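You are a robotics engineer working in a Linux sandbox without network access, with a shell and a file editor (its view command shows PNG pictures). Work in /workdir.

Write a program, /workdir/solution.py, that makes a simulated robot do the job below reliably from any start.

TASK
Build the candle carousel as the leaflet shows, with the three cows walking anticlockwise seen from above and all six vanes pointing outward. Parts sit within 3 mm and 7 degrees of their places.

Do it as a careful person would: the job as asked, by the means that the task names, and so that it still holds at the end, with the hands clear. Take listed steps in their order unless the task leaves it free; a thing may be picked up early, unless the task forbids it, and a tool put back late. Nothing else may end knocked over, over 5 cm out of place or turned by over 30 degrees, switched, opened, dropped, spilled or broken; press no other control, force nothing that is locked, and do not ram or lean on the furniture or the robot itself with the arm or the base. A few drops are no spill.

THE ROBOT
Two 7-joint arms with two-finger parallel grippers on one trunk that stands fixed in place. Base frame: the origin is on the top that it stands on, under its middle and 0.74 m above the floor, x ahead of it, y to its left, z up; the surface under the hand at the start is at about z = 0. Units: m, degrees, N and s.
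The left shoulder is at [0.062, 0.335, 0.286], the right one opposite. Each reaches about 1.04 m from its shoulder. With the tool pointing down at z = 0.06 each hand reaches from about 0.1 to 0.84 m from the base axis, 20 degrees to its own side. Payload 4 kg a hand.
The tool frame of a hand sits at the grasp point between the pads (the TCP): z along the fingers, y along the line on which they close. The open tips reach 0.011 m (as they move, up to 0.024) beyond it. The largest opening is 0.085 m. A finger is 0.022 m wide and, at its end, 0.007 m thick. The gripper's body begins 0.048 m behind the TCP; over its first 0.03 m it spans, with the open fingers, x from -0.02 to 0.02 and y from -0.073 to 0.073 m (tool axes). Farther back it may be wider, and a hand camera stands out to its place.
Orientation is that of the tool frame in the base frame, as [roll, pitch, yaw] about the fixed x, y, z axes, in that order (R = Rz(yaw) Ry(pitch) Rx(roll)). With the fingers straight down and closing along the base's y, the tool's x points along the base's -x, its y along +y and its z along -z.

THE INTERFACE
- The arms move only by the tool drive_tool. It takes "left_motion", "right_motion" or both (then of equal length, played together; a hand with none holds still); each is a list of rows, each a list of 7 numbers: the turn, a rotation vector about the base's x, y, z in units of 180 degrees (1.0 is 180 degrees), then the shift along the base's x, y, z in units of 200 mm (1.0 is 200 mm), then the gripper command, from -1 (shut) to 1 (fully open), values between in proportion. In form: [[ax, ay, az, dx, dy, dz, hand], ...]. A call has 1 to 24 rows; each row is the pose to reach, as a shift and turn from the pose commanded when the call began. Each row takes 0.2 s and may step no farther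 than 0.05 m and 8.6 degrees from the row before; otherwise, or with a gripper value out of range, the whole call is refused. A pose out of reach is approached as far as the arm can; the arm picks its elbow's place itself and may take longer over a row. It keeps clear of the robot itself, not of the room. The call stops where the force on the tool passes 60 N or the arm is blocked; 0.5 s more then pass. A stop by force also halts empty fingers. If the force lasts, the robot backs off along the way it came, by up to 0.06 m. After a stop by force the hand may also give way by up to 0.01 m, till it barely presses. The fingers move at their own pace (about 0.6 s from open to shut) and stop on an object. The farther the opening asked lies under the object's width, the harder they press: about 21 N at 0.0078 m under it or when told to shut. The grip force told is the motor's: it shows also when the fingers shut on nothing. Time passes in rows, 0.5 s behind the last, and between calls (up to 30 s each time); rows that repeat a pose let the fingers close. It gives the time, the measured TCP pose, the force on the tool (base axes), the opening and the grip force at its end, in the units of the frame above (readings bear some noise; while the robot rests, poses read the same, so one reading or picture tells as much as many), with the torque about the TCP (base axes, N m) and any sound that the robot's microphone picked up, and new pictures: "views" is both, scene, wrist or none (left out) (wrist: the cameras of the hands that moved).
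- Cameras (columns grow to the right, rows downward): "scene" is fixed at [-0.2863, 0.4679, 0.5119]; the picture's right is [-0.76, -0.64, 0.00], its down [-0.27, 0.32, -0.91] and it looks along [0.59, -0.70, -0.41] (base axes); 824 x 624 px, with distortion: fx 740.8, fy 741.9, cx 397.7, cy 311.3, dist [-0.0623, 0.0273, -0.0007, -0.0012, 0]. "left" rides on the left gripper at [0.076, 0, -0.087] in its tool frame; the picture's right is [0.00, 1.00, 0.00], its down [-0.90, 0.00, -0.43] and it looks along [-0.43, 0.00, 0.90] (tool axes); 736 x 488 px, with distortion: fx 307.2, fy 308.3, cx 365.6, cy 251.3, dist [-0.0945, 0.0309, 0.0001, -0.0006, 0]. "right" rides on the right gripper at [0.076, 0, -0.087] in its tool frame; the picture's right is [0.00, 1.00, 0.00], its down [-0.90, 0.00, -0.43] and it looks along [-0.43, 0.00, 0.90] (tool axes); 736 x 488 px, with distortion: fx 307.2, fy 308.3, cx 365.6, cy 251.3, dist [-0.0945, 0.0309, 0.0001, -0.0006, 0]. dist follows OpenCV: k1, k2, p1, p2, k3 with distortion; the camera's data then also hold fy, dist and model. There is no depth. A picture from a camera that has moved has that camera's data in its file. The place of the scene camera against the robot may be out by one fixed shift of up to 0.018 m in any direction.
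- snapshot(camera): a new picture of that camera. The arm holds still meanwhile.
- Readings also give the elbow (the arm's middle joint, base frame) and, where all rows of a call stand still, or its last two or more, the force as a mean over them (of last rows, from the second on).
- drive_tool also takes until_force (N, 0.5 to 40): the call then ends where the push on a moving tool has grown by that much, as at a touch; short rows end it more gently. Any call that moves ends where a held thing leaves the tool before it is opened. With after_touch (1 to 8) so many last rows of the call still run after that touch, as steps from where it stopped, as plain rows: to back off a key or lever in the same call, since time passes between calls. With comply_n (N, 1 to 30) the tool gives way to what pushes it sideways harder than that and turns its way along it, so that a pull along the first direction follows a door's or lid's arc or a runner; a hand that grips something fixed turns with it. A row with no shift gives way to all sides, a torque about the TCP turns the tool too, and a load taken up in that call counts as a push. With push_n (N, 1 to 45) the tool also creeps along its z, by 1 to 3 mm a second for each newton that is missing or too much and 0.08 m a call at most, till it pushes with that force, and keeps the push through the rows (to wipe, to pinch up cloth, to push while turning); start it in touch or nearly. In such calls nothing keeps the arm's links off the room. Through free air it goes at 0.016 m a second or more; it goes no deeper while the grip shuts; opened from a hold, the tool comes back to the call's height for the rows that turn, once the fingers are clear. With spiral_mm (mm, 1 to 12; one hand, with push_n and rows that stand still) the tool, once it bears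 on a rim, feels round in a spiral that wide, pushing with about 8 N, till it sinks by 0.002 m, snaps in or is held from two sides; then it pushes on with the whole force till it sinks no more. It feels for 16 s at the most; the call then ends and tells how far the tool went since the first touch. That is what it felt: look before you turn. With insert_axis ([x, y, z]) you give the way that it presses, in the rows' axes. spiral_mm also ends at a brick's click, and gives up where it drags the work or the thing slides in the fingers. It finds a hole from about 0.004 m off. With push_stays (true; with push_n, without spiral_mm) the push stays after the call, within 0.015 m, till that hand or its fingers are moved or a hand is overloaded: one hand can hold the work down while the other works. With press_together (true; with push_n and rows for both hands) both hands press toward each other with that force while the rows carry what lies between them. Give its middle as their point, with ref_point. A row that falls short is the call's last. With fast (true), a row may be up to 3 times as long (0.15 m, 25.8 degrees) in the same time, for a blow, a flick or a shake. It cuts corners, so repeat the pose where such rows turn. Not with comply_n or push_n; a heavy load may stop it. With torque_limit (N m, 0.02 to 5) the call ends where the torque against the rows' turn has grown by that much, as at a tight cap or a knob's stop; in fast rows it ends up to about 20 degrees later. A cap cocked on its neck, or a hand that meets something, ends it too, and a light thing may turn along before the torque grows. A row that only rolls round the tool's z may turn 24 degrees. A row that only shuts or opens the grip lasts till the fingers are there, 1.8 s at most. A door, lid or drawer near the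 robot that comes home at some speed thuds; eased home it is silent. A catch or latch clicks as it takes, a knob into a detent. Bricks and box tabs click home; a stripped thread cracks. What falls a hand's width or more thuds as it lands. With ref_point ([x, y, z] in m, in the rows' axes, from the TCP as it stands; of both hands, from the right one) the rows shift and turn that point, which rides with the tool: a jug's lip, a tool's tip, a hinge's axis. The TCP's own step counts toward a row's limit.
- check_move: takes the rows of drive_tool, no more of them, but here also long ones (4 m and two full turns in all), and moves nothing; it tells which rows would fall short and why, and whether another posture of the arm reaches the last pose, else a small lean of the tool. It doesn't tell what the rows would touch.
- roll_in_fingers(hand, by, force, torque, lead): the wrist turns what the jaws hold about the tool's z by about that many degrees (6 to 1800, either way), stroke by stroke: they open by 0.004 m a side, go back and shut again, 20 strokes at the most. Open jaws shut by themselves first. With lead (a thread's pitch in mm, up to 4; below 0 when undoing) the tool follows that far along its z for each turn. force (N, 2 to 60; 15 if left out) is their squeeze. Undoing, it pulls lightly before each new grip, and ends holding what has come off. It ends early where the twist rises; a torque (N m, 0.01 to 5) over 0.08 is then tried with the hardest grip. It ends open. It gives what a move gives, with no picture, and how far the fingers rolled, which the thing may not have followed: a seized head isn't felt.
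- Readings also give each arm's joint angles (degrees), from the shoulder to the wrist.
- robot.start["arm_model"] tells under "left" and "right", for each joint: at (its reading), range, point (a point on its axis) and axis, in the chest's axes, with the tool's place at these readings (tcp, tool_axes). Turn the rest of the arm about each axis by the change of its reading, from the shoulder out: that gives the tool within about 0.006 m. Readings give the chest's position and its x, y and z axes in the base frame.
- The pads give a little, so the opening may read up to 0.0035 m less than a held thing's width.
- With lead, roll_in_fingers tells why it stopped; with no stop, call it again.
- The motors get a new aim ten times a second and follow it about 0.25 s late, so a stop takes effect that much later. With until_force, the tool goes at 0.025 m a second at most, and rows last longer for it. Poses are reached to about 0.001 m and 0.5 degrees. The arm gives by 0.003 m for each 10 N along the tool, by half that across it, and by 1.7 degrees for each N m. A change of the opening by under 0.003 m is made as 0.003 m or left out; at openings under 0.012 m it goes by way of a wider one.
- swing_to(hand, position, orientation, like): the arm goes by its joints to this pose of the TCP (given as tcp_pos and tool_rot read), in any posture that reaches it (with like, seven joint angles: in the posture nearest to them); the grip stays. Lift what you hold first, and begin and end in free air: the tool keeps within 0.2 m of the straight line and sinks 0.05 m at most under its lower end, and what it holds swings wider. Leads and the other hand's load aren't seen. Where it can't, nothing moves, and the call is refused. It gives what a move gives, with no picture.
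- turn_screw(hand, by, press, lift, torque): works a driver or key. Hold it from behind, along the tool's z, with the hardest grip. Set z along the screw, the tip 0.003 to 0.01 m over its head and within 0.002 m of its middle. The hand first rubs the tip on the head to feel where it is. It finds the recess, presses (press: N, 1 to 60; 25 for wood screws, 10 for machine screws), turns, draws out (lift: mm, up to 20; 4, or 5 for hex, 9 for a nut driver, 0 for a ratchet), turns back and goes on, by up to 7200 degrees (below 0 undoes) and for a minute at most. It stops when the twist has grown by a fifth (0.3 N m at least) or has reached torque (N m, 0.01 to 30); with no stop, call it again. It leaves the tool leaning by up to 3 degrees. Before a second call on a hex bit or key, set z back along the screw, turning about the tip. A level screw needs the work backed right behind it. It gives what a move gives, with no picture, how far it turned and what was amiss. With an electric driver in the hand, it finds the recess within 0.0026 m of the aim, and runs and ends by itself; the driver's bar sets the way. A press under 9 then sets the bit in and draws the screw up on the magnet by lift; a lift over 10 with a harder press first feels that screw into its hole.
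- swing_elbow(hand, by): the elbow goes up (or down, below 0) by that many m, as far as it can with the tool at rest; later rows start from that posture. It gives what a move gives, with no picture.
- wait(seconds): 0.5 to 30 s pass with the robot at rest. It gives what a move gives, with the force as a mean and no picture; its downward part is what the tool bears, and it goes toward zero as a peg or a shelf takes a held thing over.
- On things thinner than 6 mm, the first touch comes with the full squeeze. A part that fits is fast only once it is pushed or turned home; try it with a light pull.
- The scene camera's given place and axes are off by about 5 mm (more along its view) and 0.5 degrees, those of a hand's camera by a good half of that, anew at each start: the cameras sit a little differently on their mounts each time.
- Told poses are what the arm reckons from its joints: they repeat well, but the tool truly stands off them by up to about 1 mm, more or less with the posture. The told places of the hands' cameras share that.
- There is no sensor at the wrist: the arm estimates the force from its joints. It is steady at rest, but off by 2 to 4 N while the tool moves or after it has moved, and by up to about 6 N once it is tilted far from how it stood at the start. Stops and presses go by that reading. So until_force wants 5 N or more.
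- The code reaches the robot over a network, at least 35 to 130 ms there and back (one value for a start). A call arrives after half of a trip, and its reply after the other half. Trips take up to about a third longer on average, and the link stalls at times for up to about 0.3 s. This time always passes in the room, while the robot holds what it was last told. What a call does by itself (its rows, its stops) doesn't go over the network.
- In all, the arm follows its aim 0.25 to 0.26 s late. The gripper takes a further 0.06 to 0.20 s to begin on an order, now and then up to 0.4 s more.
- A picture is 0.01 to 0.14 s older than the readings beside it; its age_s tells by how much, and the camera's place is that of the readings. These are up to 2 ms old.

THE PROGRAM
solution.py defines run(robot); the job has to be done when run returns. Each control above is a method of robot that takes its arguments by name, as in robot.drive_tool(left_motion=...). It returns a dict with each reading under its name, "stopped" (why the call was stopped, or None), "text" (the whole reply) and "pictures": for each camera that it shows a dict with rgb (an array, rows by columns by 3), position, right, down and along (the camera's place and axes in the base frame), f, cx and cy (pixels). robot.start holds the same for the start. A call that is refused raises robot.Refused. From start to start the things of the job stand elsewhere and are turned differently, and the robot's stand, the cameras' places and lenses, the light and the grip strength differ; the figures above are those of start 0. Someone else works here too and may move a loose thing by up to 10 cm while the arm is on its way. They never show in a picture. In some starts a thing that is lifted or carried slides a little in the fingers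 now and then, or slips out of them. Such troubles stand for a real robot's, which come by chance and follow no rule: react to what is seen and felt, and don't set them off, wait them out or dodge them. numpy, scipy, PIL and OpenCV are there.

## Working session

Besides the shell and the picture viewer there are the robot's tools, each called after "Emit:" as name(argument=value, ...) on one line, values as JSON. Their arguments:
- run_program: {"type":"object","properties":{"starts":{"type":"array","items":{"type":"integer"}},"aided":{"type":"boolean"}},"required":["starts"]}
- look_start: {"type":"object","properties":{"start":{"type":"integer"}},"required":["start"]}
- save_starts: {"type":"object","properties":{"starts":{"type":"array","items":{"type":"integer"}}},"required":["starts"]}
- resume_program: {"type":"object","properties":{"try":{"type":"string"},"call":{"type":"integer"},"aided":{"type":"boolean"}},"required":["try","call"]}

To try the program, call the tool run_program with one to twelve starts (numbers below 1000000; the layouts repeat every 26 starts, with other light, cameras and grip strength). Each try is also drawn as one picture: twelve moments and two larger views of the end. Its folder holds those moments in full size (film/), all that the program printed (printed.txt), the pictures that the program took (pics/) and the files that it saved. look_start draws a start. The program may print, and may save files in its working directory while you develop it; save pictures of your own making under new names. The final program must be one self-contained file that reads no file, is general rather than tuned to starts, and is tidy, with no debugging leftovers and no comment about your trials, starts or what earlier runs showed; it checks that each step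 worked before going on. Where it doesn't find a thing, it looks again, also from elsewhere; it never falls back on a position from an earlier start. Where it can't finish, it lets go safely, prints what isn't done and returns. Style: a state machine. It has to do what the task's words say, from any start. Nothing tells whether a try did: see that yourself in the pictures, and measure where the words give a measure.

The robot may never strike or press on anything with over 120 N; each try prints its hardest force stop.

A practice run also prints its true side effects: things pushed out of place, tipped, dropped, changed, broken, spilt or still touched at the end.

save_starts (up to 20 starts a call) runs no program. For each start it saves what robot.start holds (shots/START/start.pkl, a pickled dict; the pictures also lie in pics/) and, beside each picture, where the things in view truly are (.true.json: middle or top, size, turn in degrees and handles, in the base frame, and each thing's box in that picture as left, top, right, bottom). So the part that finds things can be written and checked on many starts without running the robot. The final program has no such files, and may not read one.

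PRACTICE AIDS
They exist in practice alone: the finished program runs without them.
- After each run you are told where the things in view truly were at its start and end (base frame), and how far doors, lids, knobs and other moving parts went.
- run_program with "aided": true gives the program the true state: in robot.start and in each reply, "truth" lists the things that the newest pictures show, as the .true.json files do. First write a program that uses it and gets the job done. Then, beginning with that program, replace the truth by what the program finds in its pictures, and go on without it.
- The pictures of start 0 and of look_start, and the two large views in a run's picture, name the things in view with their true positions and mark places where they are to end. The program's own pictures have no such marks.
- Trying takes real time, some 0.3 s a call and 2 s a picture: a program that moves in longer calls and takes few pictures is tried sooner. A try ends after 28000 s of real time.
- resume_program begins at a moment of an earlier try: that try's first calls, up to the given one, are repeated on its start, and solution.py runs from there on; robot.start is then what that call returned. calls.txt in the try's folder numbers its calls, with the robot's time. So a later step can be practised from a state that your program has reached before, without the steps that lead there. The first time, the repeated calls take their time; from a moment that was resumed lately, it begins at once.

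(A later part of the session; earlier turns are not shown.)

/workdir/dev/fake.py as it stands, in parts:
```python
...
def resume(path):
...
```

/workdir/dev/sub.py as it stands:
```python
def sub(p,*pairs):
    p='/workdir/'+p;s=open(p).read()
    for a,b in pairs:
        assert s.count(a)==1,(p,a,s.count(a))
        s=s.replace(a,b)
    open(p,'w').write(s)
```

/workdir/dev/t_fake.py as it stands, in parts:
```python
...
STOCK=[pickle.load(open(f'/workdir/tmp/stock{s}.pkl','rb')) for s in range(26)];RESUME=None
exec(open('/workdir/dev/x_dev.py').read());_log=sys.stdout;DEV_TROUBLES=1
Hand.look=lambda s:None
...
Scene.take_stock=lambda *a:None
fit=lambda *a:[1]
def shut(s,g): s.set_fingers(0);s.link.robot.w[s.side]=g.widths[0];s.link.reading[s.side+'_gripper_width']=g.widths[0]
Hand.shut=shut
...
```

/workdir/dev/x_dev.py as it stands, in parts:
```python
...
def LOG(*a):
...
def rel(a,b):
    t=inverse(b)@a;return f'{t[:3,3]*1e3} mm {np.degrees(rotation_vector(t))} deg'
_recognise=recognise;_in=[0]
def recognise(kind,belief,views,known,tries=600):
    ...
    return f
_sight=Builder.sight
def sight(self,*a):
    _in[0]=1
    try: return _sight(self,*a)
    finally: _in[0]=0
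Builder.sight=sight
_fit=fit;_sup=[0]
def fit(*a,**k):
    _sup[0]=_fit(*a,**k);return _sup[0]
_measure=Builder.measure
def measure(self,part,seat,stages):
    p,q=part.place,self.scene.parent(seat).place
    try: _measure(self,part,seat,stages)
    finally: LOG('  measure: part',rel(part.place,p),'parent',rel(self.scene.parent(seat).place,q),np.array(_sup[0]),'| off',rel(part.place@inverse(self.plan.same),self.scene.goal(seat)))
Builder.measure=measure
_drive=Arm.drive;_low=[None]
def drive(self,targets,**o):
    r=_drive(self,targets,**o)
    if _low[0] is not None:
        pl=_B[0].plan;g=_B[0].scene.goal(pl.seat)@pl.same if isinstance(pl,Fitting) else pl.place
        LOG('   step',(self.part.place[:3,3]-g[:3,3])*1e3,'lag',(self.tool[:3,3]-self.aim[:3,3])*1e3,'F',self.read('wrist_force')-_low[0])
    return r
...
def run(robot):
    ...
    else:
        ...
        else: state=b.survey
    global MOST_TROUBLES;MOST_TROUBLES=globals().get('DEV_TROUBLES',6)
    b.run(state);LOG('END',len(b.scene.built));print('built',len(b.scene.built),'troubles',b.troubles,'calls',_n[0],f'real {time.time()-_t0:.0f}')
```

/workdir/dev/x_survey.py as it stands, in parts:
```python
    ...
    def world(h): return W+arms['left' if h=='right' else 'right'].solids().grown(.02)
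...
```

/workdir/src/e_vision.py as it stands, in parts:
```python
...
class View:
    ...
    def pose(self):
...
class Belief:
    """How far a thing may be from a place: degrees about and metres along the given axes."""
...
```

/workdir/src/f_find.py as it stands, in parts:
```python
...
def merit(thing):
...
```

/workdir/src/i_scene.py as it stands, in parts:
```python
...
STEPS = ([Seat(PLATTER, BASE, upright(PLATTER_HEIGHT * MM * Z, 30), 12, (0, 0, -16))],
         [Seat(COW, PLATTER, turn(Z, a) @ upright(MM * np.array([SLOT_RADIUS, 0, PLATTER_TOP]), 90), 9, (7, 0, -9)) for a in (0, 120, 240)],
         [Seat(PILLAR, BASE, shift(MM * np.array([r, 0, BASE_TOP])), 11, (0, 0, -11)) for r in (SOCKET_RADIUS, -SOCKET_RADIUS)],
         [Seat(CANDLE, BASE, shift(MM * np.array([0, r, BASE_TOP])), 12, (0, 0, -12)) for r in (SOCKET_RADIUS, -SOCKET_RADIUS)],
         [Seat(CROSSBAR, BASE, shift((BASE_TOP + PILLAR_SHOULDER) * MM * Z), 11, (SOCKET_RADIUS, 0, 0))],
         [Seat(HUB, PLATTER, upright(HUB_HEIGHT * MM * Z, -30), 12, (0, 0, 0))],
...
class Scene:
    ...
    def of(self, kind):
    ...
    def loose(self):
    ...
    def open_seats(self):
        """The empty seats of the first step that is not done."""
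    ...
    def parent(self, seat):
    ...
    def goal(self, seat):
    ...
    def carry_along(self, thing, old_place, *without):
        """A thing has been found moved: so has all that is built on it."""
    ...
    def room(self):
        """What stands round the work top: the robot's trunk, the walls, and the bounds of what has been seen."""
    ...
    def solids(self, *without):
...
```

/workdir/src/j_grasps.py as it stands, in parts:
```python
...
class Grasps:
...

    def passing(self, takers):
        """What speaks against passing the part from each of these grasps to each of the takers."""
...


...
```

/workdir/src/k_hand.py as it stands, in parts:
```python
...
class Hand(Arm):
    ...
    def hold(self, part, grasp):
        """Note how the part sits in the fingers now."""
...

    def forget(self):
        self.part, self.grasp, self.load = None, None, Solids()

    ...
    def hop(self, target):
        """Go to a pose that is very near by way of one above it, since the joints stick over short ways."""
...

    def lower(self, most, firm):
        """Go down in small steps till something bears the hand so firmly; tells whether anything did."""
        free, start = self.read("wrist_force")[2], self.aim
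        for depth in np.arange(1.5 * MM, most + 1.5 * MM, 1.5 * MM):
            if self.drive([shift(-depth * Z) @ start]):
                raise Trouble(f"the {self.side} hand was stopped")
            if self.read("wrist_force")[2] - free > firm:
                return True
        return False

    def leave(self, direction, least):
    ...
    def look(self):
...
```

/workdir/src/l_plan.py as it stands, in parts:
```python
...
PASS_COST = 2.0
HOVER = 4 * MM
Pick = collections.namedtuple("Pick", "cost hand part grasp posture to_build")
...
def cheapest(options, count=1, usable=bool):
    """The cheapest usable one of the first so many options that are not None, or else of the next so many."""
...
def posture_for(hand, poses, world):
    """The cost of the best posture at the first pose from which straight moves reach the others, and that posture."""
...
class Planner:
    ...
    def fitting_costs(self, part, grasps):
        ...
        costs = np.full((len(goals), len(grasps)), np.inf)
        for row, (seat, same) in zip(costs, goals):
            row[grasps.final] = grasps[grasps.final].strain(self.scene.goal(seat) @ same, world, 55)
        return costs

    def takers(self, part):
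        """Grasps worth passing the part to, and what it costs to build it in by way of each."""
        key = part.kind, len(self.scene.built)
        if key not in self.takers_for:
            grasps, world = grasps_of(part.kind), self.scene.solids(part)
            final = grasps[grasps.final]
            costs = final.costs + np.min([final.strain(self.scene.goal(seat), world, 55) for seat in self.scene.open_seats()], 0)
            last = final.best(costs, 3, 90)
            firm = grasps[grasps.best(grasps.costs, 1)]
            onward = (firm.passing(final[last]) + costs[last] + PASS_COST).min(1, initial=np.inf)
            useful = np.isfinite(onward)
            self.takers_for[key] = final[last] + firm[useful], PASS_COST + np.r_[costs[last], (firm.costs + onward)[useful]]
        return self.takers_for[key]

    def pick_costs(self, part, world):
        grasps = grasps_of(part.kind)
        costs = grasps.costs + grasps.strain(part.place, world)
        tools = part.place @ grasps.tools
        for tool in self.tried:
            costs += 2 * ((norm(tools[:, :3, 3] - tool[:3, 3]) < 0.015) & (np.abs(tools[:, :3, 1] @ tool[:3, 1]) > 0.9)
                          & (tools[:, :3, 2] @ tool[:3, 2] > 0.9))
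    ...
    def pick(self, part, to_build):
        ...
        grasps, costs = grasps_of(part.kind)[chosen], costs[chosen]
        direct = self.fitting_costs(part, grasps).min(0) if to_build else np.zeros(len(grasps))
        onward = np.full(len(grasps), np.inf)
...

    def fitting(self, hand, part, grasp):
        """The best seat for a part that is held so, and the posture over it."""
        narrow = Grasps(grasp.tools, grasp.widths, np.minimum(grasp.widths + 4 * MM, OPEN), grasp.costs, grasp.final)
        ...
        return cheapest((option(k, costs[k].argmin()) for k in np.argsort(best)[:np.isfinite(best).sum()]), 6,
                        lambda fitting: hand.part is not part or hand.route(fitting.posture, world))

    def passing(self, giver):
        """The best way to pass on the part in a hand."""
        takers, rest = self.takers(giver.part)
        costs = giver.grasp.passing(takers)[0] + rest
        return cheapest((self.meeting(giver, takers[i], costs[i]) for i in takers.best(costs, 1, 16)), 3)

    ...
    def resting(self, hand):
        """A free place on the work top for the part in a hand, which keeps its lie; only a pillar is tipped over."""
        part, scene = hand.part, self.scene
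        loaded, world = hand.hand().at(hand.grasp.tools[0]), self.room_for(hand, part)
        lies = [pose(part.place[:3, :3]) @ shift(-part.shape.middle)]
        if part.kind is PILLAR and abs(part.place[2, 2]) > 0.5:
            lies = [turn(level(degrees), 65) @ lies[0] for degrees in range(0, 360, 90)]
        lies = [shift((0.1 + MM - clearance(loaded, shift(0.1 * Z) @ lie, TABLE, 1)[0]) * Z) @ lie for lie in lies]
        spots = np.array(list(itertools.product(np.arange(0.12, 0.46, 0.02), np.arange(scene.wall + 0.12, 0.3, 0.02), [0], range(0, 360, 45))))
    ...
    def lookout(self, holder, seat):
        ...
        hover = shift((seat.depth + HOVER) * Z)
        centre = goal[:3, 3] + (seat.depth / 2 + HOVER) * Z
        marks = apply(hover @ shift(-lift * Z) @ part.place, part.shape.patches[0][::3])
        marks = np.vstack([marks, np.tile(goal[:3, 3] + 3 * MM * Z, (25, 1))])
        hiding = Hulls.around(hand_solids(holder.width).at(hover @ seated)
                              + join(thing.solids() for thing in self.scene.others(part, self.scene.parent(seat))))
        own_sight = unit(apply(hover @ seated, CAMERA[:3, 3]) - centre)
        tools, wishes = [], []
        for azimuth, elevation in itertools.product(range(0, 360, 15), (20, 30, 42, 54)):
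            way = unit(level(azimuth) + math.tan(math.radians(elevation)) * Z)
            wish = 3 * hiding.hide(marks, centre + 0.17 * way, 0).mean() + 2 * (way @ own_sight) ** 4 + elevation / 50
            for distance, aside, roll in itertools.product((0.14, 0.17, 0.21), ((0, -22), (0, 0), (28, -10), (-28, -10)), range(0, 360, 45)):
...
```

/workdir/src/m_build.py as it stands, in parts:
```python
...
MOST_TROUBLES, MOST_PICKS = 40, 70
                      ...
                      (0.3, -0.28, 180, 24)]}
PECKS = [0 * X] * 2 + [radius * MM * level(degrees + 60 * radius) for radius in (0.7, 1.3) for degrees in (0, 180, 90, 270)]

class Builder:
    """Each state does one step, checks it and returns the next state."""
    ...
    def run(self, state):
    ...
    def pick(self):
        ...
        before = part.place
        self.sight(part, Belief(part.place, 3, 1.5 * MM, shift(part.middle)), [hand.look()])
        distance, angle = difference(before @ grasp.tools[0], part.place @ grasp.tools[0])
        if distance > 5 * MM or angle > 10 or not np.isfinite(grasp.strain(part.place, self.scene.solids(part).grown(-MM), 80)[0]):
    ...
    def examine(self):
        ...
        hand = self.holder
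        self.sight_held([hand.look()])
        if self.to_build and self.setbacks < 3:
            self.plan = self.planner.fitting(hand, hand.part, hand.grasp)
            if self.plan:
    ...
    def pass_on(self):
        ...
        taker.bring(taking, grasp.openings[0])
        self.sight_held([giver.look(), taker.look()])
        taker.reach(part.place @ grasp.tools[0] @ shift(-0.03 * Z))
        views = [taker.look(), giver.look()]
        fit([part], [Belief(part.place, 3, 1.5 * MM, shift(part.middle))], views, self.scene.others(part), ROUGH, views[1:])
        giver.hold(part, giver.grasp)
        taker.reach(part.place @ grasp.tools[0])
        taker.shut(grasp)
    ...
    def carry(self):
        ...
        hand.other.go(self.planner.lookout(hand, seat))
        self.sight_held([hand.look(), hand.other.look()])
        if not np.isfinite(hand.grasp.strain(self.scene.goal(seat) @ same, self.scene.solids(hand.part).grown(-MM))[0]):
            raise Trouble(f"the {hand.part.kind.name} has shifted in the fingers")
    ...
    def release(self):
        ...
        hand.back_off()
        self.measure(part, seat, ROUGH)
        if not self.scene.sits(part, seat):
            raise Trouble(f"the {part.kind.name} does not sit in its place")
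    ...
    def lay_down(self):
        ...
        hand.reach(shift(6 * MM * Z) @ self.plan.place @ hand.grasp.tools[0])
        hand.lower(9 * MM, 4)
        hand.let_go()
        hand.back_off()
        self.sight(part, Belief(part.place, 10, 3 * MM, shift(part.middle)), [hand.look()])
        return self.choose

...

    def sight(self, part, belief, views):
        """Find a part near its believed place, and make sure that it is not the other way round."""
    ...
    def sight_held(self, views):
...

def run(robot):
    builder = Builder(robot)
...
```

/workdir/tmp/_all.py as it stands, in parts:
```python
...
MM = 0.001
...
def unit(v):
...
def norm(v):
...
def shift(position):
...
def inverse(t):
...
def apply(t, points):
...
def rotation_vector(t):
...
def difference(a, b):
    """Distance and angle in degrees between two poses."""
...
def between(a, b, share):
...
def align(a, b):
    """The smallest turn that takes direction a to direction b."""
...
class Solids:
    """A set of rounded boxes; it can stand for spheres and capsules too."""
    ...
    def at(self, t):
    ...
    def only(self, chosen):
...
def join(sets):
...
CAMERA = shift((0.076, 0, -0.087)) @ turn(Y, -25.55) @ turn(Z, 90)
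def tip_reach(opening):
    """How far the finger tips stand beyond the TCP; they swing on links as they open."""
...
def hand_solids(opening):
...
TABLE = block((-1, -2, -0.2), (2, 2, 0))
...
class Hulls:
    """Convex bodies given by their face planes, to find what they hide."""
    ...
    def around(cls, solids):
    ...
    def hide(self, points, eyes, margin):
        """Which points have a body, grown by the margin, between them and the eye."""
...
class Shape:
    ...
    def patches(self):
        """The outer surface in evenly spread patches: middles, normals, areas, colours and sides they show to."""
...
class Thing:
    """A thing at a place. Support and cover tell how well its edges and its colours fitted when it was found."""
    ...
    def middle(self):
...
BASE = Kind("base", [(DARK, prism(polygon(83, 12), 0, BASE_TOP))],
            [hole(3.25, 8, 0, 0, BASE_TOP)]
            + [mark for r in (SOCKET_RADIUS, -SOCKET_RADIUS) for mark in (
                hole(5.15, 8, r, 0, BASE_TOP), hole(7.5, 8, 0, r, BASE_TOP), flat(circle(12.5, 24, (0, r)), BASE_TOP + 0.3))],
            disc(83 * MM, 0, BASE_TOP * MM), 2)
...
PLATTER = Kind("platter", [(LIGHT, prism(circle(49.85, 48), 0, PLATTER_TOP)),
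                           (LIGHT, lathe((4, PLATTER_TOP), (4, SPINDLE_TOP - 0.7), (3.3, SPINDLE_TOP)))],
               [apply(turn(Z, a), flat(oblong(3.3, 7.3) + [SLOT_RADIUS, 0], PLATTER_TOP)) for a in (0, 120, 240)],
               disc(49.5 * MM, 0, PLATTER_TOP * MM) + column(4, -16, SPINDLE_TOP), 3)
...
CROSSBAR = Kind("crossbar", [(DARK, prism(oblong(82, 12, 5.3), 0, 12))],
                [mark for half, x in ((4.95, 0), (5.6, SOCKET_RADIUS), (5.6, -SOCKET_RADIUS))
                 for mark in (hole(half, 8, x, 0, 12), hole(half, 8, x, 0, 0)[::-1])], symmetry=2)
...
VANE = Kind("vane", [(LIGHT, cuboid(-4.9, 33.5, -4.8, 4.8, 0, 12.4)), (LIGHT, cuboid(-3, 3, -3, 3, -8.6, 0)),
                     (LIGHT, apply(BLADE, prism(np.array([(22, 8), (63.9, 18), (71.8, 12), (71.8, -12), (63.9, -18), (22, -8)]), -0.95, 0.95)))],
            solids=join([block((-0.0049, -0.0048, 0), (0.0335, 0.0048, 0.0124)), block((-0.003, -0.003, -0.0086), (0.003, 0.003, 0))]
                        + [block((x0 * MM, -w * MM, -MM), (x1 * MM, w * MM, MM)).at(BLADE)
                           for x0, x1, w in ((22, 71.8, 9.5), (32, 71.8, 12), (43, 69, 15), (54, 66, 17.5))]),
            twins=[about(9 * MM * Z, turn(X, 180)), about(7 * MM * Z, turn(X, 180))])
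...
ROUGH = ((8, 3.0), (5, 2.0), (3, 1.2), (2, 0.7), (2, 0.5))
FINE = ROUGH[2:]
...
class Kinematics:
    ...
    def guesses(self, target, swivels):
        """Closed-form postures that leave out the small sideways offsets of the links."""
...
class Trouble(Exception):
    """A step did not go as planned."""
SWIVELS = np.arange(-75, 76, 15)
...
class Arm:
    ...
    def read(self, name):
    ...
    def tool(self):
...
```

```bash
cd /workdir && export OPENBLAS_NUM_THREADS=1 && python3 - <<'E'
exec(open('dev/sub.py').read())
s=open('src/m_build.py').read()
a=s.index('    def sight(self, part, belief, views):');b=s.index('def run(robot):')
s=s[:a]+'''    def sight(self, hand, part, degrees, metres):
        """Find a part that lies near its believed place, and make sure that it is not the other way round."""
        views, others, best = [hand.look()], self.scene.others(part), None
        for twin in (np.eye(4), *part.kind.twins):
            found = Thing(part.kind, (best or part).place @ twin)
            track([found], [Belief(found.place, degrees, metres, shift(found.middle))], views, others)
            best = found if merit(found) > merit(best) + 0.15 else best
        if best.support < 0.4 or best.cover < -0.1:
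            raise Trouble(f"the {part.kind.name} is not where it was expected")
        part.place = best.place

    def measure(self, part, hands, seat=None, afresh=True):
        """Fit a part, and what it is to go onto, to the pictures of these hands. Unless it is done afresh,
        nothing has touched them since the last time."""
        holder, views = self.holder, [hand.look() for hand in hands]
        carriers = [self.scene.parent(seat), *(self.scene.of(PLATTER) if seat.kind is CROSSBAR else [])] if seat else []
        things, before, doubt = [part, *carriers], [thing.place for thing in carriers], 1 + self.setbacks if afresh else 0.25
        beliefs = [holder.belief(doubt) if holder else Belief(part.place, 3, 1.5 * MM, shift(part.middle))]
        beliefs += [Belief(thing.place, (0.2, 0.2, 1) if thing.kind is BASE else (1, 1, 5), MM if afresh else 0.3 * MM) for thing in carriers]
        if afresh:
            track(things, beliefs, views, self.scene.others(*things), views[1:])
        else:
            fit(things, beliefs, views, self.scene.others(*things), FINE, views[1:])
        if min(thing.support for thing in things) < 0.4:
            for thing, belief in zip(things, beliefs):
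                thing.place = belief.place
            raise Trouble(f"the {part.kind.name} cannot be made out")
        for thing, place in zip(carriers, before):
            self.scene.carry_along(thing, place, *carriers)
        if holder:
            holder.hold(part, holder.grasp)

    def line_up(self, gate, aside):
        """Steer the held part to just over a mouth. Each move scatters a little, so the aim is the mean of what the looks ask for."""
        hand, (_, seat, same, _, _), looks = self.holder, self.plan, 0
        for attempt in range(6):
            self.measure(hand.part, [hand, hand.other], seat, not attempt)
            wanted, place = shift(HOVER * Z + aside) @ self.scene.mouths(seat)[gate], hand.part.place @ inverse(same)
            miss = apply(wanted, seat.corners) - apply(place, seat.corners)
            off = norm(miss[:, :2]).max()
            if attempt and off < (0.3 + 0.05 * attempt) * MM and abs(miss[0, 2]) < 2 * MM and difference(wanted, place)[1] < 1.2 or attempt == 5:
                return
            looks = looks + 1 if off < MM and abs(miss[0, 2]) < 2 * MM else 1
            hand.hop(between(hand.aim, wanted @ inverse(place) @ hand.aim, 1 / looks))

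    def enter(self, gate, aside):
        """One attempt to lower the held part into a mouth; if it stops on the rim, it is lifted again."""
        hand, (_, seat, same, _, _) = self.holder, self.plan
        self.line_up(gate, aside)
        mouths, start = self.scene.mouths(seat), hand.aim

        def depth():
            return mouths[gate][2, 3] - (hand.part.place @ inverse(same))[2, 3]

        hand.lower(ENTERED + MM - depth(), 1.1 * MM)
        if depth() < ENTERED:
            hand.slide(start, 3 * MM)
            return False
        if gate == len(mouths) - 1:
            hand.lower(seat.depth + 4 * MM - depth(), 1.8 * MM)
            hand.slide(shift(MM * Z) @ hand.aim)
        return True


'''+s[b:]
open('src/m_build.py','w').write(s)
sub('src/m_build.py',
("        self.sight(part, Belief(part.place, 3, 1.5 * MM, shift(part.middle)), [hand.look()])\n","        self.sight(hand, part, 3, 1.5 * MM)\n"),
("""        self.sight_held([hand.look()])
        if self.to_build""","""        self.measure(hand.part, [hand])
        if self.to_build"""),
("        self.sight_held([giver.look(), taker.look()])\n","        self.measure(part, [giver, taker])\n"),
("""        views = [taker.look(), giver.look()]
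        fit([part], [Belief(part.place, 3, 1.5 * MM, shift(part.middle))], views, self.scene.others(part), ROUGH, views[1:])
        giver.hold(part, giver.grasp)
""","""        self.measure(part, [taker, giver])
"""),
("        self.sight_held([hand.look(), hand.other.look()])\n","        self.measure(hand.part, [hand, hand.other], seat)\n"),
("        self.measure(part, seat, ROUGH)\n","        self.measure(part, [hand, hand.other], seat)\n"),
("""        self.sight_held([hand.look()])
        hand.reach""","""        self.measure(part, [hand])
        hand.reach"""),
("hand.lower(9 * MM, 4)","hand.lower(9 * MM, 1.1 * MM)"),
("""        self.sight(part, Belief(part.place, 10, 3 * MM, shift(part.middle)), [hand.look()])
        return self.choose""","""        if self.setbacks:
            return self.survey
        self.sight(hand, part, 10, 3 * MM)
        return self.choose"""),
("PECKS = [","ENTERED = 3.5 * MM\nPECKS = ["))
sub('src/k_hand.py',
('''    def lower(self, most, firm):
        """Go down in small steps till something bears the hand so firmly; tells whether anything did."""
        free, start = self.read("wrist_force")[2], self.aim
        for depth in np.arange(1.5 * MM, most + 1.5 * MM, 1.5 * MM):
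            if self.drive([shift(-depth * Z) @ start]):
                raise Trouble(f"the {self.side} hand was stopped")
            if self.read("wrist_force")[2] - free > firm:
                return True
        return False
''','''    def lower(self, most, lag):
        """Go down in small steps till something bears the hand, so that it stays so far over its aim."""
        start = self.aim
        for depth in np.linspace(0, most, math.ceil(max(most, 0) / (1.3 * MM)) + 1)[1:]:
            if self.drive([shift(-depth * Z) @ start]):
                raise Trouble(f"the {self.side} hand was stopped")
            if self.tool[2, 3] - start[2, 3] + depth > lag:
                return
'''),
('''    def forget(self):''','''    def belief(self, doubt):
        """How the held part may have moved: the pads let it slide and turn only between them."""
        pads = self.tool @ shift((tip_reach(self.width) - 5 * MM) * Z)
        return Belief(self.part.place, doubt * np.array([2, 6, 2]), doubt * MM * np.array([1.5, 0.7, 1.5]), pads)

    def forget(self):'''))
sub('src/l_plan.py',
('''        for row, (seat, same) in zip(costs, goals):
            row[grasps.final] = grasps[grasps.final].strain(self.scene.goal(seat) @ same, world, 55)
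        return costs
''','''        for row, (seat, same) in zip(costs, goals):
            row[grasps.final] = grasps[grasps.final].building(part.kind, self.scene.goal(seat) @ same, world)
        return costs
'''),
("final.strain(self.scene.goal(seat), world, 55)","final.building(part.kind, self.scene.goal(seat), world)"),
('''        centre = goal[:3, 3] + (seat.depth / 2 + HOVER) * Z
        marks = apply(hover @ shift(-lift * Z) @ part.place, part.shape.patches[0][::3])
        marks = np.vstack([marks, np.tile(goal[:3, 3] + 3 * MM * Z, (25, 1))])
        hiding = Hulls.around(hand_solids(holder.width).at(hover @ seated)
                              + join(thing.solids() for thing in self.scene.others(part, self.scene.parent(seat))))
        own_sight = unit(apply(hover @ seated, CAMERA[:3, 3]) - centre)
''','''        centre = goal[:3, 3] + (seat.depth / 2 + HOVER) * Z
        marks = apply(hover @ shift(-lift * Z) @ part.place, part.shape.patches[0][::2])
        weights = 1 / np.maximum(norm(marks - centre), 0.015)
        hiding = Hulls.around(hand_solids(holder.width).at(hover @ seated) + join(thing.solids() for thing in self.scene.others(part)))
        own_sight = unit((apply(hover @ seated, CAMERA[:3, 3]) - centre) * [1, 1, 0])
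'''),
('''wish = 3 * hiding.hide(marks, centre + 0.17 * way, 0).mean() + 2 * (way @ own_sight) ** 4 + elevation / 50''',
 '''wish = 5 * np.average(hiding.hide(marks, centre + 0.17 * way, 2 * MM), weights=weights) + 1.5 * (way @ own_sight) ** 2 + elevation / 50'''),
('''        lies = [pose(part.place[:3, :3]) @ shift(-part.shape.middle)]
''','''        lies = [pose(part.place[:3, :3]) @ shift(-part.shape.middle)]
        if hand.tool[2, 2] > -0.5:
            lies = [align(hand.tool[:3, 2], -Z) @ lies[0]]
'''),
('''which keeps its lie; only a pillar is tipped over."""''','''which keeps its lie if the hand is over it; a pillar is tipped over."""'''))
sub('src/j_grasps.py',
('''    def passing(self, takers):''','''    def building(self, kind, place, world):
        """The strain of building a part in at a place, and more as far as it is hidden there from the hand's camera."""
        strain, marks = self.strain(place, world, 55), apply(shift(0.012 * Z) @ place, kind.shape.patches[0][::6])
        hiding = Hulls.around(world.only(norm(world.poses[:, :3, 3] - place[:3, 3]) < 0.16))
        for i in np.flatnonzero(np.isfinite(strain)):
            strain[i] += 3 * hiding.hide(marks, apply(shift(0.012 * Z) @ place @ self.tools[i], CAMERA[:3, 3]), MM).mean()
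        return strain

    def passing(self, takers):'''))
s=open('dev/x_dev.py').read()
a=s.index('_recognise=recognise');b=s.index('_drive=Arm.drive')
s=s[:a]+'''_sight=Builder.sight
def sight(self,hand,part,*a):
    p=part.place;_in[0]=[]
    try: return _sight(self,hand,part,*a)
    finally: LOG('  sight',part.kind.name,rel(part.place,p),*_in[0]);_in[0]=None
Builder.sight=sight
_track=track;_in=[None]
def track(things,*a):
    _track(things,*a)
    if _in[0] is not None: _in[0].append(f's{things[0].support:.2f}/c{things[0].cover:.2f}')
_measure=Builder.measure
def measure(self,part,hands,seat=None,afresh=True):
    p,q=part.place,seat and self.scene.parent(seat).place
    try: _measure(self,part,hands,seat,afresh)
    finally: LOG('  measure' if afresh else '   fine',len(hands),part.kind.name,rel(part.place,p),f's{part.support:.2f}/c{part.cover:.2f}',*(('parent',rel(self.scene.parent(seat).place,q),f's{self.scene.parent(seat).support:.2f} | off',rel(part.place@inverse(self.plan.same),self.scene.goal(seat))) if seat else ()))
Builder.measure=measure
_enter=Builder.enter
def enter(self,gate,aside):
    r=_enter(self,gate,aside);LOG('  ENTER',self.holder.part.kind.name,gate,aside*1e3,'IN' if r else 'rim',rel(self.holder.part.place@inverse(self.plan.same),self.scene.goal(self.plan.seat)));return r
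Builder.enter=enter
'''+s[b:]
s=s.replace("return f'{t[:3,3]*1e3} mm {np.degrees(rotation_vector(t))} deg'","return '('+' '.join(f'{x:.1f}' for x in t[:3,3]*1e3)+' / '+' '.join(f'{x:.1f}' for x in np.degrees(rotation_vector(t)))+')'")
s=s.replace("    global MOST_TROUBLES;","    for k in DEV_SKIP(robot): [st.clear() for st in STEPS if st and st[0].kind.name==k]\n    global MOST_TROUBLES;")
s=s.replace("def run(robot):","def DEV_SKIP(robot): return ()\ndef run(robot):")
open('dev/x_dev.py','w').write(s)
sub('dev/t_fake.py',("fit=lambda *a:[1]\n",""))
E
python3 dev/t_fake.py 0 & python3 dev/t_fake.py 4; wait
```

```text
== 0 The carousel is built.
built 16 troubles 0 calls 496 real 109
    picks 17 aside 1 passes 6 lay 1
Still running in the background as job /tmp/bash_jobs.1000/a89389e1c03b (pid 5276).
```

```bash
cd /workdir; tail -8 tmp/fake/start4/log.txt | cut -c1-250; ps aux | grep t_fake | head -3; free -m
```

```text
[2270 0s 589r] PASS_ON cost 3.84 w42 o56 z[ 0.    0.26 -0.97] x[ 0.   -0.97 -0.26] tip[ 2.35 -3.28 15.01]
[2277 0s 589r] EXAMINE 
[2277 0s 591r] PASS_ON cost 7.37 w14 o28 z[-0.87  0.    0.5 ] x[0.5  0.   0.87] tip[-5.6  0.   2.9]
[2284 0s 591r] EXAMINE 
[2284 0s 591r] LAY_DOWN 
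[2293 0s 592r] CHOOSE 
[2293 0s 593r] PICK left cow at [399.96 223.08  26.02] up[ 0.87  0.   -0.5 ] cost 102.70 w14 o28 z[-0.87  0.    0.5 ] x[0.5  0.   0.87] tip[-5.6  0.   2.9]
[2297 0s 593r] EXAMINE 
agent     5414  0.0  0.0   4320  2696 ?        S    06:54   0:00 grep t_fake
               total        used        free      shared  buff/cache   available
Mem:            3984         579        3303          13         326        3404
Swap:              0           0           0
```

```bash
cd /workdir && kill -- -$(cat /tmp/bash_jobs.1000/a89389e1c03b/pid); grep -v -E "EXAMINE|CHOOSE|step|measure|fine|sight" tmp/fake/start4/log.txt | head -30 | cut -c1-200; ls tmp/fake/start4/state0*.pkl | head -20 | tr '\n' ' '
```

```text
[0 0s 1r] PICK right platter at [171.33 129.28  91.04] up[-0.13 -0.11  0.99] cost 1.21 w8 o22 z[ 0.  0. -1.] x[-0.26 -0.97  0.  ] tip[  0.   0. 100.]
[8 0s 1r] CARRY seat 0 cost 0.64 w8 o22 z[ 0. -0. -1.] x[-0.26 -0.97  0.  ] tip[  0.01   0.04 100.01]
[15 0s 3r] INSERT 
[19 0s 3r]   ENTER platter 0 [0. 0. 0.] IN (0.0 -0.0 -0.5 / 0.0 -0.0 0.0)
[19 0s 3r] RELEASE 
[21 0s 6r] PICK right cow at [ 151.41 -279.18   20.3 ] up[0.01 0.   1.  ] cost 3.59 w12 o26 z[-0.71  0.   -0.71] x[-0.71  0.    0.71] tip[-6.12  0.   17.88]
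[31 0s 7r] CARRY seat 3 cost 1.80 w12 o26 z[-0.71 -0.   -0.71] x[-0.71 -0.    0.71] tip[-6.09  0.06 17.88]
[42 0s 9r] INSERT 
[46 0s 9r]   ENTER cow 0 [0. 0. 0.] IN (-0.0 -0.0 -0.5 / 0.0 0.0 0.0)
[46 0s 9r] RELEASE 
[48 0s 12r] PICK left cow at [ 130.09 -234.47    7.08] up[ 0.    1.   -0.02] cost 6.41 w35 o49 z[ 0.   -0.97  0.26] x[0.   0.26 0.97] tip[-3.3   1.93  0.88]
[58 0s 15r] PASS_ON cost 4.82 w42 o56 z[ 0.    0.26 -0.97] x[ 0.   -0.97 -0.26] tip[ 2.35 -3.28 15.01]
[69 0s 15r] CARRY seat 1 cost 0.43 w42 o56 z[-0.    0.26 -0.97] x[ 0.   -0.97 -0.26] tip[ 2.36 -3.22 14.97]
[79 0s 18r] INSERT 
[83 0s 18r]   ENTER cow 0 [0. 0. 0.] IN (0.0 0.0 -0.5 / 0.0 -0.0 0.0)
[83 0s 18r] RELEASE 
[85 0s 20r] PICK left cow at [ 306.91 -235.96    7.14] up[ 0.02  1.   -0.04] cost 6.66 w35 o41 z[ 0. -1.  0.] x[0. 0. 1.] tip[-3.3 -0.5 -5.6]
[95 0s 23r] PASS_ON cost 3.94 w42 o56 z[ 0.    0.26 -0.97] x[ 0.   -0.97 -0.26] tip[ 2.35 -3.28 15.01]
[105 0s 25r] PASS_ON cost 7.39 w14 o28 z[-0.87  0.    0.5 ] x[0.5  0.   0.87] tip[-5.6  0.   2.9]
[114 0s 28r] PASS_ON cost 3.85 w42 o56 z[ 0.    0.26 -0.97] x[ 0.   -0.97 -0.26] tip[ 2.35 -3.28 15.01]
[121 0s 30r] PASS_ON cost 7.37 w14 o28 z[-0.87  0.    0.5 ] x[0.5  0.   0.87] tip[-5.6  0.   2.9]
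[127 0s 30r] LAY_DOWN 
[137 0s 32r] PICK left cow at [399.96 223.08  26.02] up[ 0.87  0.   -0.5 ] cost 4.67 w14 o28 z[-0.87  0.    0.5 ] x[0.5  0.   0.87] tip[-5.6  0.   2.9]
[141 0s 35r] PASS_ON cost 3.99 w42 o56 z[ 0.    0.26 -0.97] x[ 0.   -0.97 -0.26] tip[ 2.35 -3.28 15.01]
[151 0s 37r] PASS_ON cost 7.37 w14 o28 z[-0.87  0.    0.5 ] x[0.5  0.   0.87] tip[-5.6  0.   2.9]
[158 0s 39r] PASS_ON cost 3.84 w42 o56 z[ 0.    0.26 -0.97] x[ 0.   -0.97 -0.26] tip[ 2.35 -3.28 15.01]
[165 0s 41r] PASS_ON cost 7.37 w14 o28 z[-0.87  0.    0.5 ] x[0.5  0.   0.87] tip[-5.6  0.   2.9]
[172 0s 41r] LAY_DOWN 
[181 0s 43r] PICK left cow at [399.96 223.08  26.02] up[ 0.87  0.   -0.5 ] cost 6.70 w14 o28 z[-0.87  0.    0.5 ] x[0.5  0.   0.87] tip[-5.6  0.   2.9]
[185 0s 46r] PASS_ON cost 3.99 w42 o56 z[ 0.    0.26 -0.97] x[ 0.   -0.97 -0.26] tip[ 2.35 -3.28 15.01]
tmp/fake/start4/state0000.pkl tmp/fake/start4/state0008.pkl tmp/fake/start4/state0021.pkl tmp/fake/start4/state0031.pkl tmp/fake/start4/state0048.pkl tmp/fake/start4/state0058.pkl tmp/fake/start4/state0069.pkl tmp/fake/start4/state0085.pkl tmp/fake/start4/state0095.pkl tmp/fake/start4/state0105.pkl tmp/fake/start4/state0114.pkl tmp/fake/start4/state0121.pkl tmp/fake/start4/state0127.pkl tmp/fake/start4/state0137.pkl tmp/fake/start4/state0141.pkl tmp/fake/start4/state0151.pkl tmp/fake/start4/state0158.pkl tmp/fake/start4/state0165.pkl tmp/fake/start4/state0172.pkl tmp/fake/start4/state0181.pkl 
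```

```bash
cd /workdir && export OPENBLAS_NUM_THREADS=1 && cat > tmp/a.py <<'E'
__name__='x';exec(open('/workdir/dev/t_fake.py').read())
b,st=resume('tmp/fake/start4/state0105.pkl');h=b.holder;P=b.planner
print(h.side,P.fitting_costs(h.part,h.grasp).T,[s.offset[:3,3] for s in b.scene.open_seats()])
seat=b.scene.open_seats()[0];tool=b.scene.goal(seat)@h.grasp.tools[0];print(tool)
w=P.room_for(h,h.part)
for hh in b.hands:
    w=P.room_for(hh,h.part)
    q,c=hh.postures(shift(.03*Z)@tool,w);print(hh.side,np.degrees(q).round(),c)
    q=hh.kin.guesses(tool,SWIVELS);print(np.degrees(q[np.argsort(-hh.kin.room(q))[:4]]).round(), np.sort(hh.kin.room(q))[::-1][:4])
print(np.degrees(h.kin.limits).T)
E
timeout 100 python3 tmp/a.py
```

```text
right [[0.3]] [array([-0.02,  0.03,  0.01])]
[[-0.97  0.    0.26  0.19]
 [ 0.    1.   -0.   -0.13]
 [-0.26 -0.   -0.97  0.07]
 [ 0.    0.    0.    1.  ]]
left [[  83.   36.    0.  100.   22.   44.   81.]
 [  68.   39.  -24.   99.   39.   51.   66.]
 [  56.   45.  -44.   99.   54.   60.   55.]
 [  99.   37.   24.  101.    1.   42.  100.]
 [  49.   53.  -60.   99.   65.   71.   48.]
 [  56.   45.  -44.   99. -126.  -60. -125.]
 [  68.   39.  -24.   99. -141.  -51. -114.]
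 [  45.   62.  -74.   99.   74.   83.   43.]
 [  49.   53.  -60.   99. -115.  -71. -133.]
 [  45.   62.  -74.   99. -106.  -83. -137.]
 [ 112.   42.   45.  101.  -20.   44.  118.]
 [  84.   36.    0.  100. -158.  -44.  -99.]
 [  44.   71.  -86.   98.   81.   95.   40.]
 [  44.   71.  -86.   99.  -99.  -95. -141.]
 [-127.  -44.  136.  101.   54.   58.   56.]
 [-134.  -52.  119.  102.   65.   70.   48.]
 [ -84.  -38. -156.  100.    0.   42.  102.]
 [-127.  -44.  136.  101. -126.  -58. -124.]
 [-139.  -61.  105.  102.   74.   82.   43.]
 [-115.  -38.  157.  101.   40.   49.   68.]
 [-134.  -52.  119.  102. -115.  -70. -132.]
 [-139.  -61.  105.  102. -106.  -82. -137.]
 [-115.  -38.  157.  101. -140.  -49. -112.]
 [ 112.   42.   45.  101.  160.  -44.  -62.]
 [-140.  -71.   93.  102.   81.   95.   40.]
 [-140.  -71.   93.  102.  -99.  -95. -141.]] [0.73 0.76 0.76 0.79 0.93 1.14 1.14 1.26 1.31 1.62 1.77 1.8  1.92 2.25 2.32 2.48 2.59 2.69 2.76 2.81 2.85 3.12 3.19 3.21 3.34 3.67]
[[ 57.  47. -42. 100.  56.  58.  52.]
 [ 49.  54. -59. 100.  67.  69.  45.]
 [ 84.  40.   0. 100.  23.  41.  79.]
 [ 69.  42. -23. 100.  42.  48.  63.]] [0.78 0.78 0.78 0.78]
right [] []
[[ 127.   65.   97.  148.  -76.   58. -158.]
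 [ 128.   54.   87.  148.  -77.   44. -162.]
 [ 125.   43.   75.  148.  -74.   30. -169.]
 [ 118.   33.   59.  148.  -65.   16.  178.]] [-0.06 -0.06 -0.06 -0.06]
[[-175. -126. -175.    2. -175. -117. -175.]
 [ 175.  126.  175.  145.  175.  117.  175.]]
```

```bash
cd /workdir && export OPENBLAS_NUM_THREADS=1 && python3 - <<'E'
exec(open('dev/sub.py').read())
s=open('src/l_plan.py').read()
a=s.index('    def takers(self, part):');b=s.index('    def pick_costs(')
s=s[:a]+'''    def takers(self, part):
        """Grasps worth passing the part to, and for each hand what it costs to build it in by way of each."""
        key = part.kind, len(self.scene.built)
        if key not in self.takers_for:
            grasps, world = grasps_of(part.kind), self.scene.solids(part)
            final = grasps[grasps.final]
            costs = final.costs + np.min([final.building(part.kind, self.scene.goal(seat), world) for seat in self.scene.open_seats()], 0)
            last = final[final.best(costs, 3, 60)]
            takers = last + grasps[grasps.best(grasps.costs, 1)]
            rests = np.full((2, len(takers)), np.inf)
            for side, i in itertools.product(range(2), range(len(last))):
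                fitting = self.fitting(self.hands[side], part, last[i])
                rests[side, i] = fitting.cost if fitting else np.inf
            steps = takers.passing(takers) + takers.costs + PASS_COST
            for _ in range(2):
                rests = np.minimum(rests, (steps + rests[::-1, None]).min(2))
            self.takers_for[key] = takers, rests + takers.costs + PASS_COST
        return self.takers_for[key]

'''+s[b:]
a=s.index('        direct = self.fitting_costs(part, grasps).min(0)');b=s.index('    def fitting(self, hand')
s=s[:a]+'''
        def option(hand, i, rest, direct):
            tool, world = part.place @ grasps.tools[i], self.room_for(hand, part)
            entry = way_out(tool, -tool[:3, 2], hand_solids(grasps.openings[i]), self.scene.solids(), STAND_OFF)
            found = posture_for(hand, [entry, tool, shift(0.06 * Z) @ tool], world)
            if found and direct:
                fitting = self.fitting(hand, part, grasps[i])
                found, rest = fitting and found, fitting and fitting.cost
            return found and Pick(costs[i] + found[0] + rest, hand, part, grasps[i], found[1], to_build)

        def best(rests, direct=False):
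            order = sorted(np.argwhere(np.isfinite(rests)), key=lambda pair: costs[pair[1]] + rests[pair[0], pair[1]])
            return cheapest((option(self.hands[side], i, rests[side, i], direct) for side, i in order), 10,
                            lambda pick: pick.hand.route(pick.posture, self.room_for(pick.hand)))

        if not to_build or not len(grasps):
            return best(np.zeros((2, len(grasps))))
        plan = best(np.tile(self.fitting_costs(part, grasps).min(0), (2, 1)), True)
        if plan and plan.cost < costs[0] + PASS_COST + 2:
            return plan
        takers, rests = self.takers(part)
        return cheapest([plan, best((grasps.passing(takers) + rests[::-1, None]).min(2) + 0.5)], 2)

'''+s[b:]
open('src/l_plan.py','w').write(s)
sub('src/l_plan.py',
('''        takers, rest = self.takers(giver.part)
        costs = giver.grasp.passing(takers)[0] + rest
''','''        takers, rests = self.takers(giver.part)
        costs = giver.grasp.passing(takers)[0] + rests[self.hands.index(giver.other)]
'''),
('''    def fitting(self, hand, part, grasp):
        """The best seat for a part that is held so, and the posture over it."""''','''    def fitting(self, hand, part, grasp, now=False):
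        """The best seat for a part that is held so, and the posture over it; for now, with a free way there."""'''),
("lambda fitting: hand.part is not part or hand.route","lambda fitting: not now or hand.route"))
sub('src/m_build.py',("self.planner.fitting(hand, hand.part, hand.grasp)","self.planner.fitting(hand, hand.part, hand.grasp, True)"))
sub('dev/t_fake.py',("DEV_TROUBLES=1","DEV_TROUBLES=1;MOST_PICKS=26"))
E
(timeout 560 python3 dev/t_fake.py 4 1 2 & timeout 560 python3 dev/t_fake.py 3 5 6; wait)
```

```text
== 3 Setback: no vane can be reached.
Not built in: 1 x vane
built 15 troubles 1 calls 431 real 133
    picks 16 aside 1 passes 4 lay 1
== 4 Setback: no vane can be reached.
Not built in: 1 x vane
built 15 troubles 1 calls 455 real 148
    picks 17 aside 2 passes 6 lay 2
== 5 The carousel is built.
built 16 troubles 0 calls 445 real 111
    picks 17 aside 1 passes 2 lay 1
== 1 Setback: no vane can be reached.
Not built in: 1 x vane
built 15 troubles 1 calls 445 real 147
    picks 17 aside 2 passes 5 lay 2
== 6 Setback: no pillar was found.
Not built in: 1 x pillar, 2 x candle, 1 x crossbar, 1 x hub, 6 x vane
built 5 troubles 1 calls 166 real 59
    picks 5 aside 0 passes 4 lay 0
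== 2 Setback: no vane can be reached.
Not built in: 1 x vane
built 15 troubles 1 calls 427 real 130
    picks 16 aside 1 passes 4 lay 1
```

```bash
cd /workdir && export OPENBLAS_NUM_THREADS=1 && for s in 1 2 3 4; do grep -E "PICK|CARRY|PASS" tmp/fake/start$s/log.txt | tail -12 | grep -v PICK | cut -c1-130 | tail -5; echo; done; cat > tmp/a.py <<'E'
__name__='x';exec(open('/workdir/dev/t_fake.py').read())
for s in (1,2,3,4):
    b,st=resume(sorted(glob.glob(f'/workdir/tmp/fake/start{s}/state*.pkl'))[-1][9:]);P=b.planner
    part=[p for p in b.scene.loose() if p.kind is VANE][0]
    print(s,part.middle,part.place[2,:3],'pick',np.sort(P.pick_costs(part,b.scene.solids(part)))[:3])
    g=grasps_of(VANE);f=g[g.final];c=P.fitting_costs(part,f);print('  fit',np.isfinite(c).sum(),np.sort(c.ravel())[:3],b.scene.goal(b.scene.open_seats()[0])[:3,[0,3]].T)
    t,r=P.takers(part);print('  takers',np.sort(r,1)[:,:3], P.pick(part,False) is not None)
E
timeout 300 python3 tmp/a.py
```

```text
[348 0s 112r] CARRY seat 11 cost 0.84 w10 o24 z[ 0. -0. -1.] x[-1. -0. -0.] tip[7.95 0.05 3.29]
[373 0s 127r] PASS_ON cost 5.58 w10 o24 z[ 0.  0. -1.] x[1. 0. 0.] tip[11.    0.    3.25]
[387 0s 128r] CARRY seat 10 cost 1.15 w10 o14 z[ 0.  0. -1.] x[1. 0. 0.] tip[11.01 -0.05  3.2 ]
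[412 0s 143r] PASS_ON cost 5.60 w10 o24 z[ 0.  0. -1.] x[1. 0. 0.] tip[11.    0.    3.25]
[422 0s 143r] CARRY seat 12 cost 1.12 w10 o14 z[ 0.  0. -1.] x[1. 0. 0.] tip[10.93  0.01  3.26]

[332 0s 96r] CARRY seat 13 cost 1.10 w10 o14 z[ 0. -0. -1.] x[1. 0. 0.] tip[10.96  0.06  3.28]
[358 0s 111r] PASS_ON cost 4.52 w10 o24 z[ 0.  0. -1.] x[1. 0. 0.] tip[11.    0.    3.25]
[369 0s 112r] CARRY seat 12 cost 1.11 w10 o14 z[ 0. -0. -1.] x[1. 0. 0.] tip[10.95  0.05  3.29]
[395 0s 126r] PASS_ON cost 5.19 w10 o24 z[ 0.  0. -1.] x[1. 0. 0.] tip[11.    0.    3.25]
[407 0s 127r] CARRY seat 15 cost 1.09 w10 o14 z[ 0.  0. -1.] x[1. 0. 0.] tip[11.   -0.03  3.18]

[330 0s 102r] CARRY seat 14 cost 0.76 w10 o24 z[-0.  0. -1.] x[-1. -0.  0.] tip[ 8.   -0.    5.75]
[351 0s 113r] PASS_ON cost 5.34 w10 o24 z[ 0.  0. -1.] x[1. 0. 0.] tip[11.    0.    3.25]
[363 0s 114r] CARRY seat 11 cost 1.20 w10 o14 z[-0.  0. -1.] x[ 1. -0. -0.] tip[11.    0.    3.25]
[392 0s 128r] PASS_ON cost 5.83 w10 o24 z[ 0.  0. -1.] x[1. 0. 0.] tip[11.    0.    3.25]
[406 0s 129r] CARRY seat 13 cost 1.35 w10 o14 z[-0.  0. -1.] x[ 1. -0. -0.] tip[11.    0.    3.25]

[362 0s 117r] CARRY seat 14 cost 0.82 w10 o24 z[-0.26  0.   -0.97] x[-0.97 -0.    0.26] tip[ 7.82 -0.01  5.81]
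[385 0s 125r] CARRY seat 13 cost 0.87 w10 o14 z[ 0. -0. -1.] x[1. 0. 0.] tip[11.06 -0.06  5.72]
[411 0s 138r] PASS_ON cost 7.98 w2 o16 z[-0.97 -0.23 -0.12] x[ 0.26 -0.85 -0.45] tip[55.   0.  10.2]
[422 0s 141r] PASS_ON cost 4.40 w10 o24 z[ 0.  0. -1.] x[1. 0. 0.] tip[11.    0.    3.25]
[431 0s 142r] CARRY seat 11 cost 1.11 w10 o14 z[-0.  0. -1.] x[ 1.  0. -0.] tip[11.04  0.02  3.21]

1 [ 0.38 -0.04  0.01] [-0.13 -0.72  0.69] pick [inf inf inf]
  fit 11 [1.   1.   1.42] [[-0.   -1.   -0.  ]
 [ 0.28 -0.1   0.18]]
  takers [[3.08 3.26 3.76]
 [3.29 3.47 3.98]] False
2 [ 0.19 -0.08  0.01] [ 0.01  0.29 -0.96] pick [inf inf inf]
  fit 11 [1.01 1.01 1.44] [[-0.01  1.   -0.  ]
 [ 0.3  -0.06  0.18]]
  takers [[3.29 3.47 3.97]
 [3.03 3.21 3.72]] False
3 [ 0.35 -0.27  0.01] [ 0.    0.31 -0.95] pick [inf inf inf]
  fit 11 [1.   1.   1.42] [[ 0.   -1.    0.  ]
 [ 0.28 -0.2   0.18]]
  takers [[6.64 6.64 6.64]
 [3.17 3.34 3.86]] False
4 [ 0.21 -0.45  0.01] [-0.13 -0.72  0.68] pick [2.38 2.83  inf]
  fit 11 [1.   1.   1.43] [[-0.   -1.    0.  ]
 [ 0.23 -0.15  0.18]]
  takers [[6.8  6.8  6.8 ]
 [3.33 3.5  4.02]] False
```

```bash
cd /workdir && export OPENBLAS_NUM_THREADS=1 && grep -E "PICK.*vane" tmp/fake/start4/log.txt | cut -c1-170; cat > tmp/a.py <<'E'
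__name__='x';exec(open('/workdir/dev/t_fake.py').read())
for s in (4,):
    b,st=resume(sorted(glob.glob(f'/workdir/tmp/fake/start{s}/state*.pkl'))[-1][9:]);P=b.planner
    part=[p for p in b.scene.loose() if p.kind is VANE][0];print(b.scene.wall,part.place)
    c=P.pick_costs(part,b.scene.solids(part));g=grasps_of(VANE)
    for i in np.argsort(c)[:np.isfinite(c).sum()]:
        tool=part.place@g.tools[i];print(c[i],g.widths[i],tool[:3,2],tool[:3,0],tool[:3,3])
        for h in b.hands:
            w=P.room_for(h,part);entry=way_out(tool,-tool[:3,2],hand_solids(g.openings[i]),b.scene.solids(),STAND_OFF)
            q=h.kin.guesses(tool,SWIVELS);print('  ',h.side,len(h.postures(entry,w)[0]),len(h.postures(tool,w)[0]),len(h.postures(tool,Solids())[0]),np.sort(h.kin.room(q))[::-1][:2],difference(entry,tool))
    c=P.pick_costs(part,TABLE+b.scene.room());print(np.sort(c)[:10],np.isfinite(c).sum())
    print([(t.kind.name,t.middle.round(3)) for t in b.scene.things if norm(t.middle-part.middle)<.2])
E
timeout 300 python3 tmp/a.py
```

```text
[211 0s 68r] PICK left vane ASIDE at [329.88  96.5   24.22] up[-0.07 -0.46  0.88] cost 1.28 w10 o24 z[ 0.  0. -1.] x[1. 0. 0.] tip[8.   0.   3.25]
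[228 0s 69r] PICK right vane ASIDE at [304.41 138.51  18.2 ] up[ 0.   -0.01  1.  ] cost 0.72 w10 o24 z[ 0.26  0.   -0.97] x[0.97 0.   0.26] tip[8.13 0.   5.77]
[285 0s 88r] PICK left vane at [393.38 -97.19  30.43] up[0. 0. 1.] cost 1.10 w10 o24 z[ 0.  0. -1.] x[-1.  0.  0.] tip[8.   0.   5.75]
[307 0s 99r] PICK right vane at [259.96 223.05  14.18] up[ 0.   -0.01  1.  ] cost 1.30 w10 o24 z[ 0.  0. -1.] x[-1.  0.  0.] tip[8.   0.   3.25]
[331 0s 109r] PICK left vane at [412.88 151.05  10.5 ] up[ 0.1  -0.96  0.25] cost 9.51 w12 o26 z[0. 1. 0.] x[ 1. -0.  0.] tip[16.   0.5  6.2]
[377 0s 125r] PICK left vane at [419.96 223.08  11.51] up[-0.07 -0.46  0.88] cost 2.30 w10 o24 z[ 0.  0. -1.] x[1. 0. 0.] tip[11.    0.    5.75]
[400 0s 133r] PICK right vane at [301.94 -33.72  10.35] up[ 0.09 -0.96  0.25] cost 10.29 w12 o26 z[-0.26  0.97  0.  ] x[0.97 0.26 0.  ] tip[15.87  0.48  6.2 ]
-0.4969999999999999 [[ 0.9   0.2   0.38  0.18]
 [-0.41  0.67  0.62 -0.44]
 [-0.13 -0.72  0.68  0.01]
 [ 0.    0.    0.    1.  ]]
2.377220357413842 0.0767 [-0.23 -0.21 -0.95] [ 0.37  0.89 -0.28] [ 0.21 -0.45  0.03]
   left 0 0 0 [] (np.float64(0.05), 0.0)
   right 0 0 0 [-0.04 -0.04] (np.float64(0.05), 0.0)
2.8250121906376346 0.0767 [-0.23 -0.21 -0.95] [ 0.37  0.89 -0.28] [ 0.21 -0.45  0.02]
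   left 0 0 0 [] (np.float64(0.05), 0.0)
   right 0 0 0 [-0.03 -0.03] (np.float64(0.05), 0.0)
[2.38 2.83  inf  inf  inf  inf  inf  inf  inf  inf] 2
[('candle tray', array([ 0.27, -0.33,  0.01])), ('pillar tray', array([ 0.39, -0.37,  0.01])), ('vane', array([ 0.21, -0.45,  0.01]))]
```

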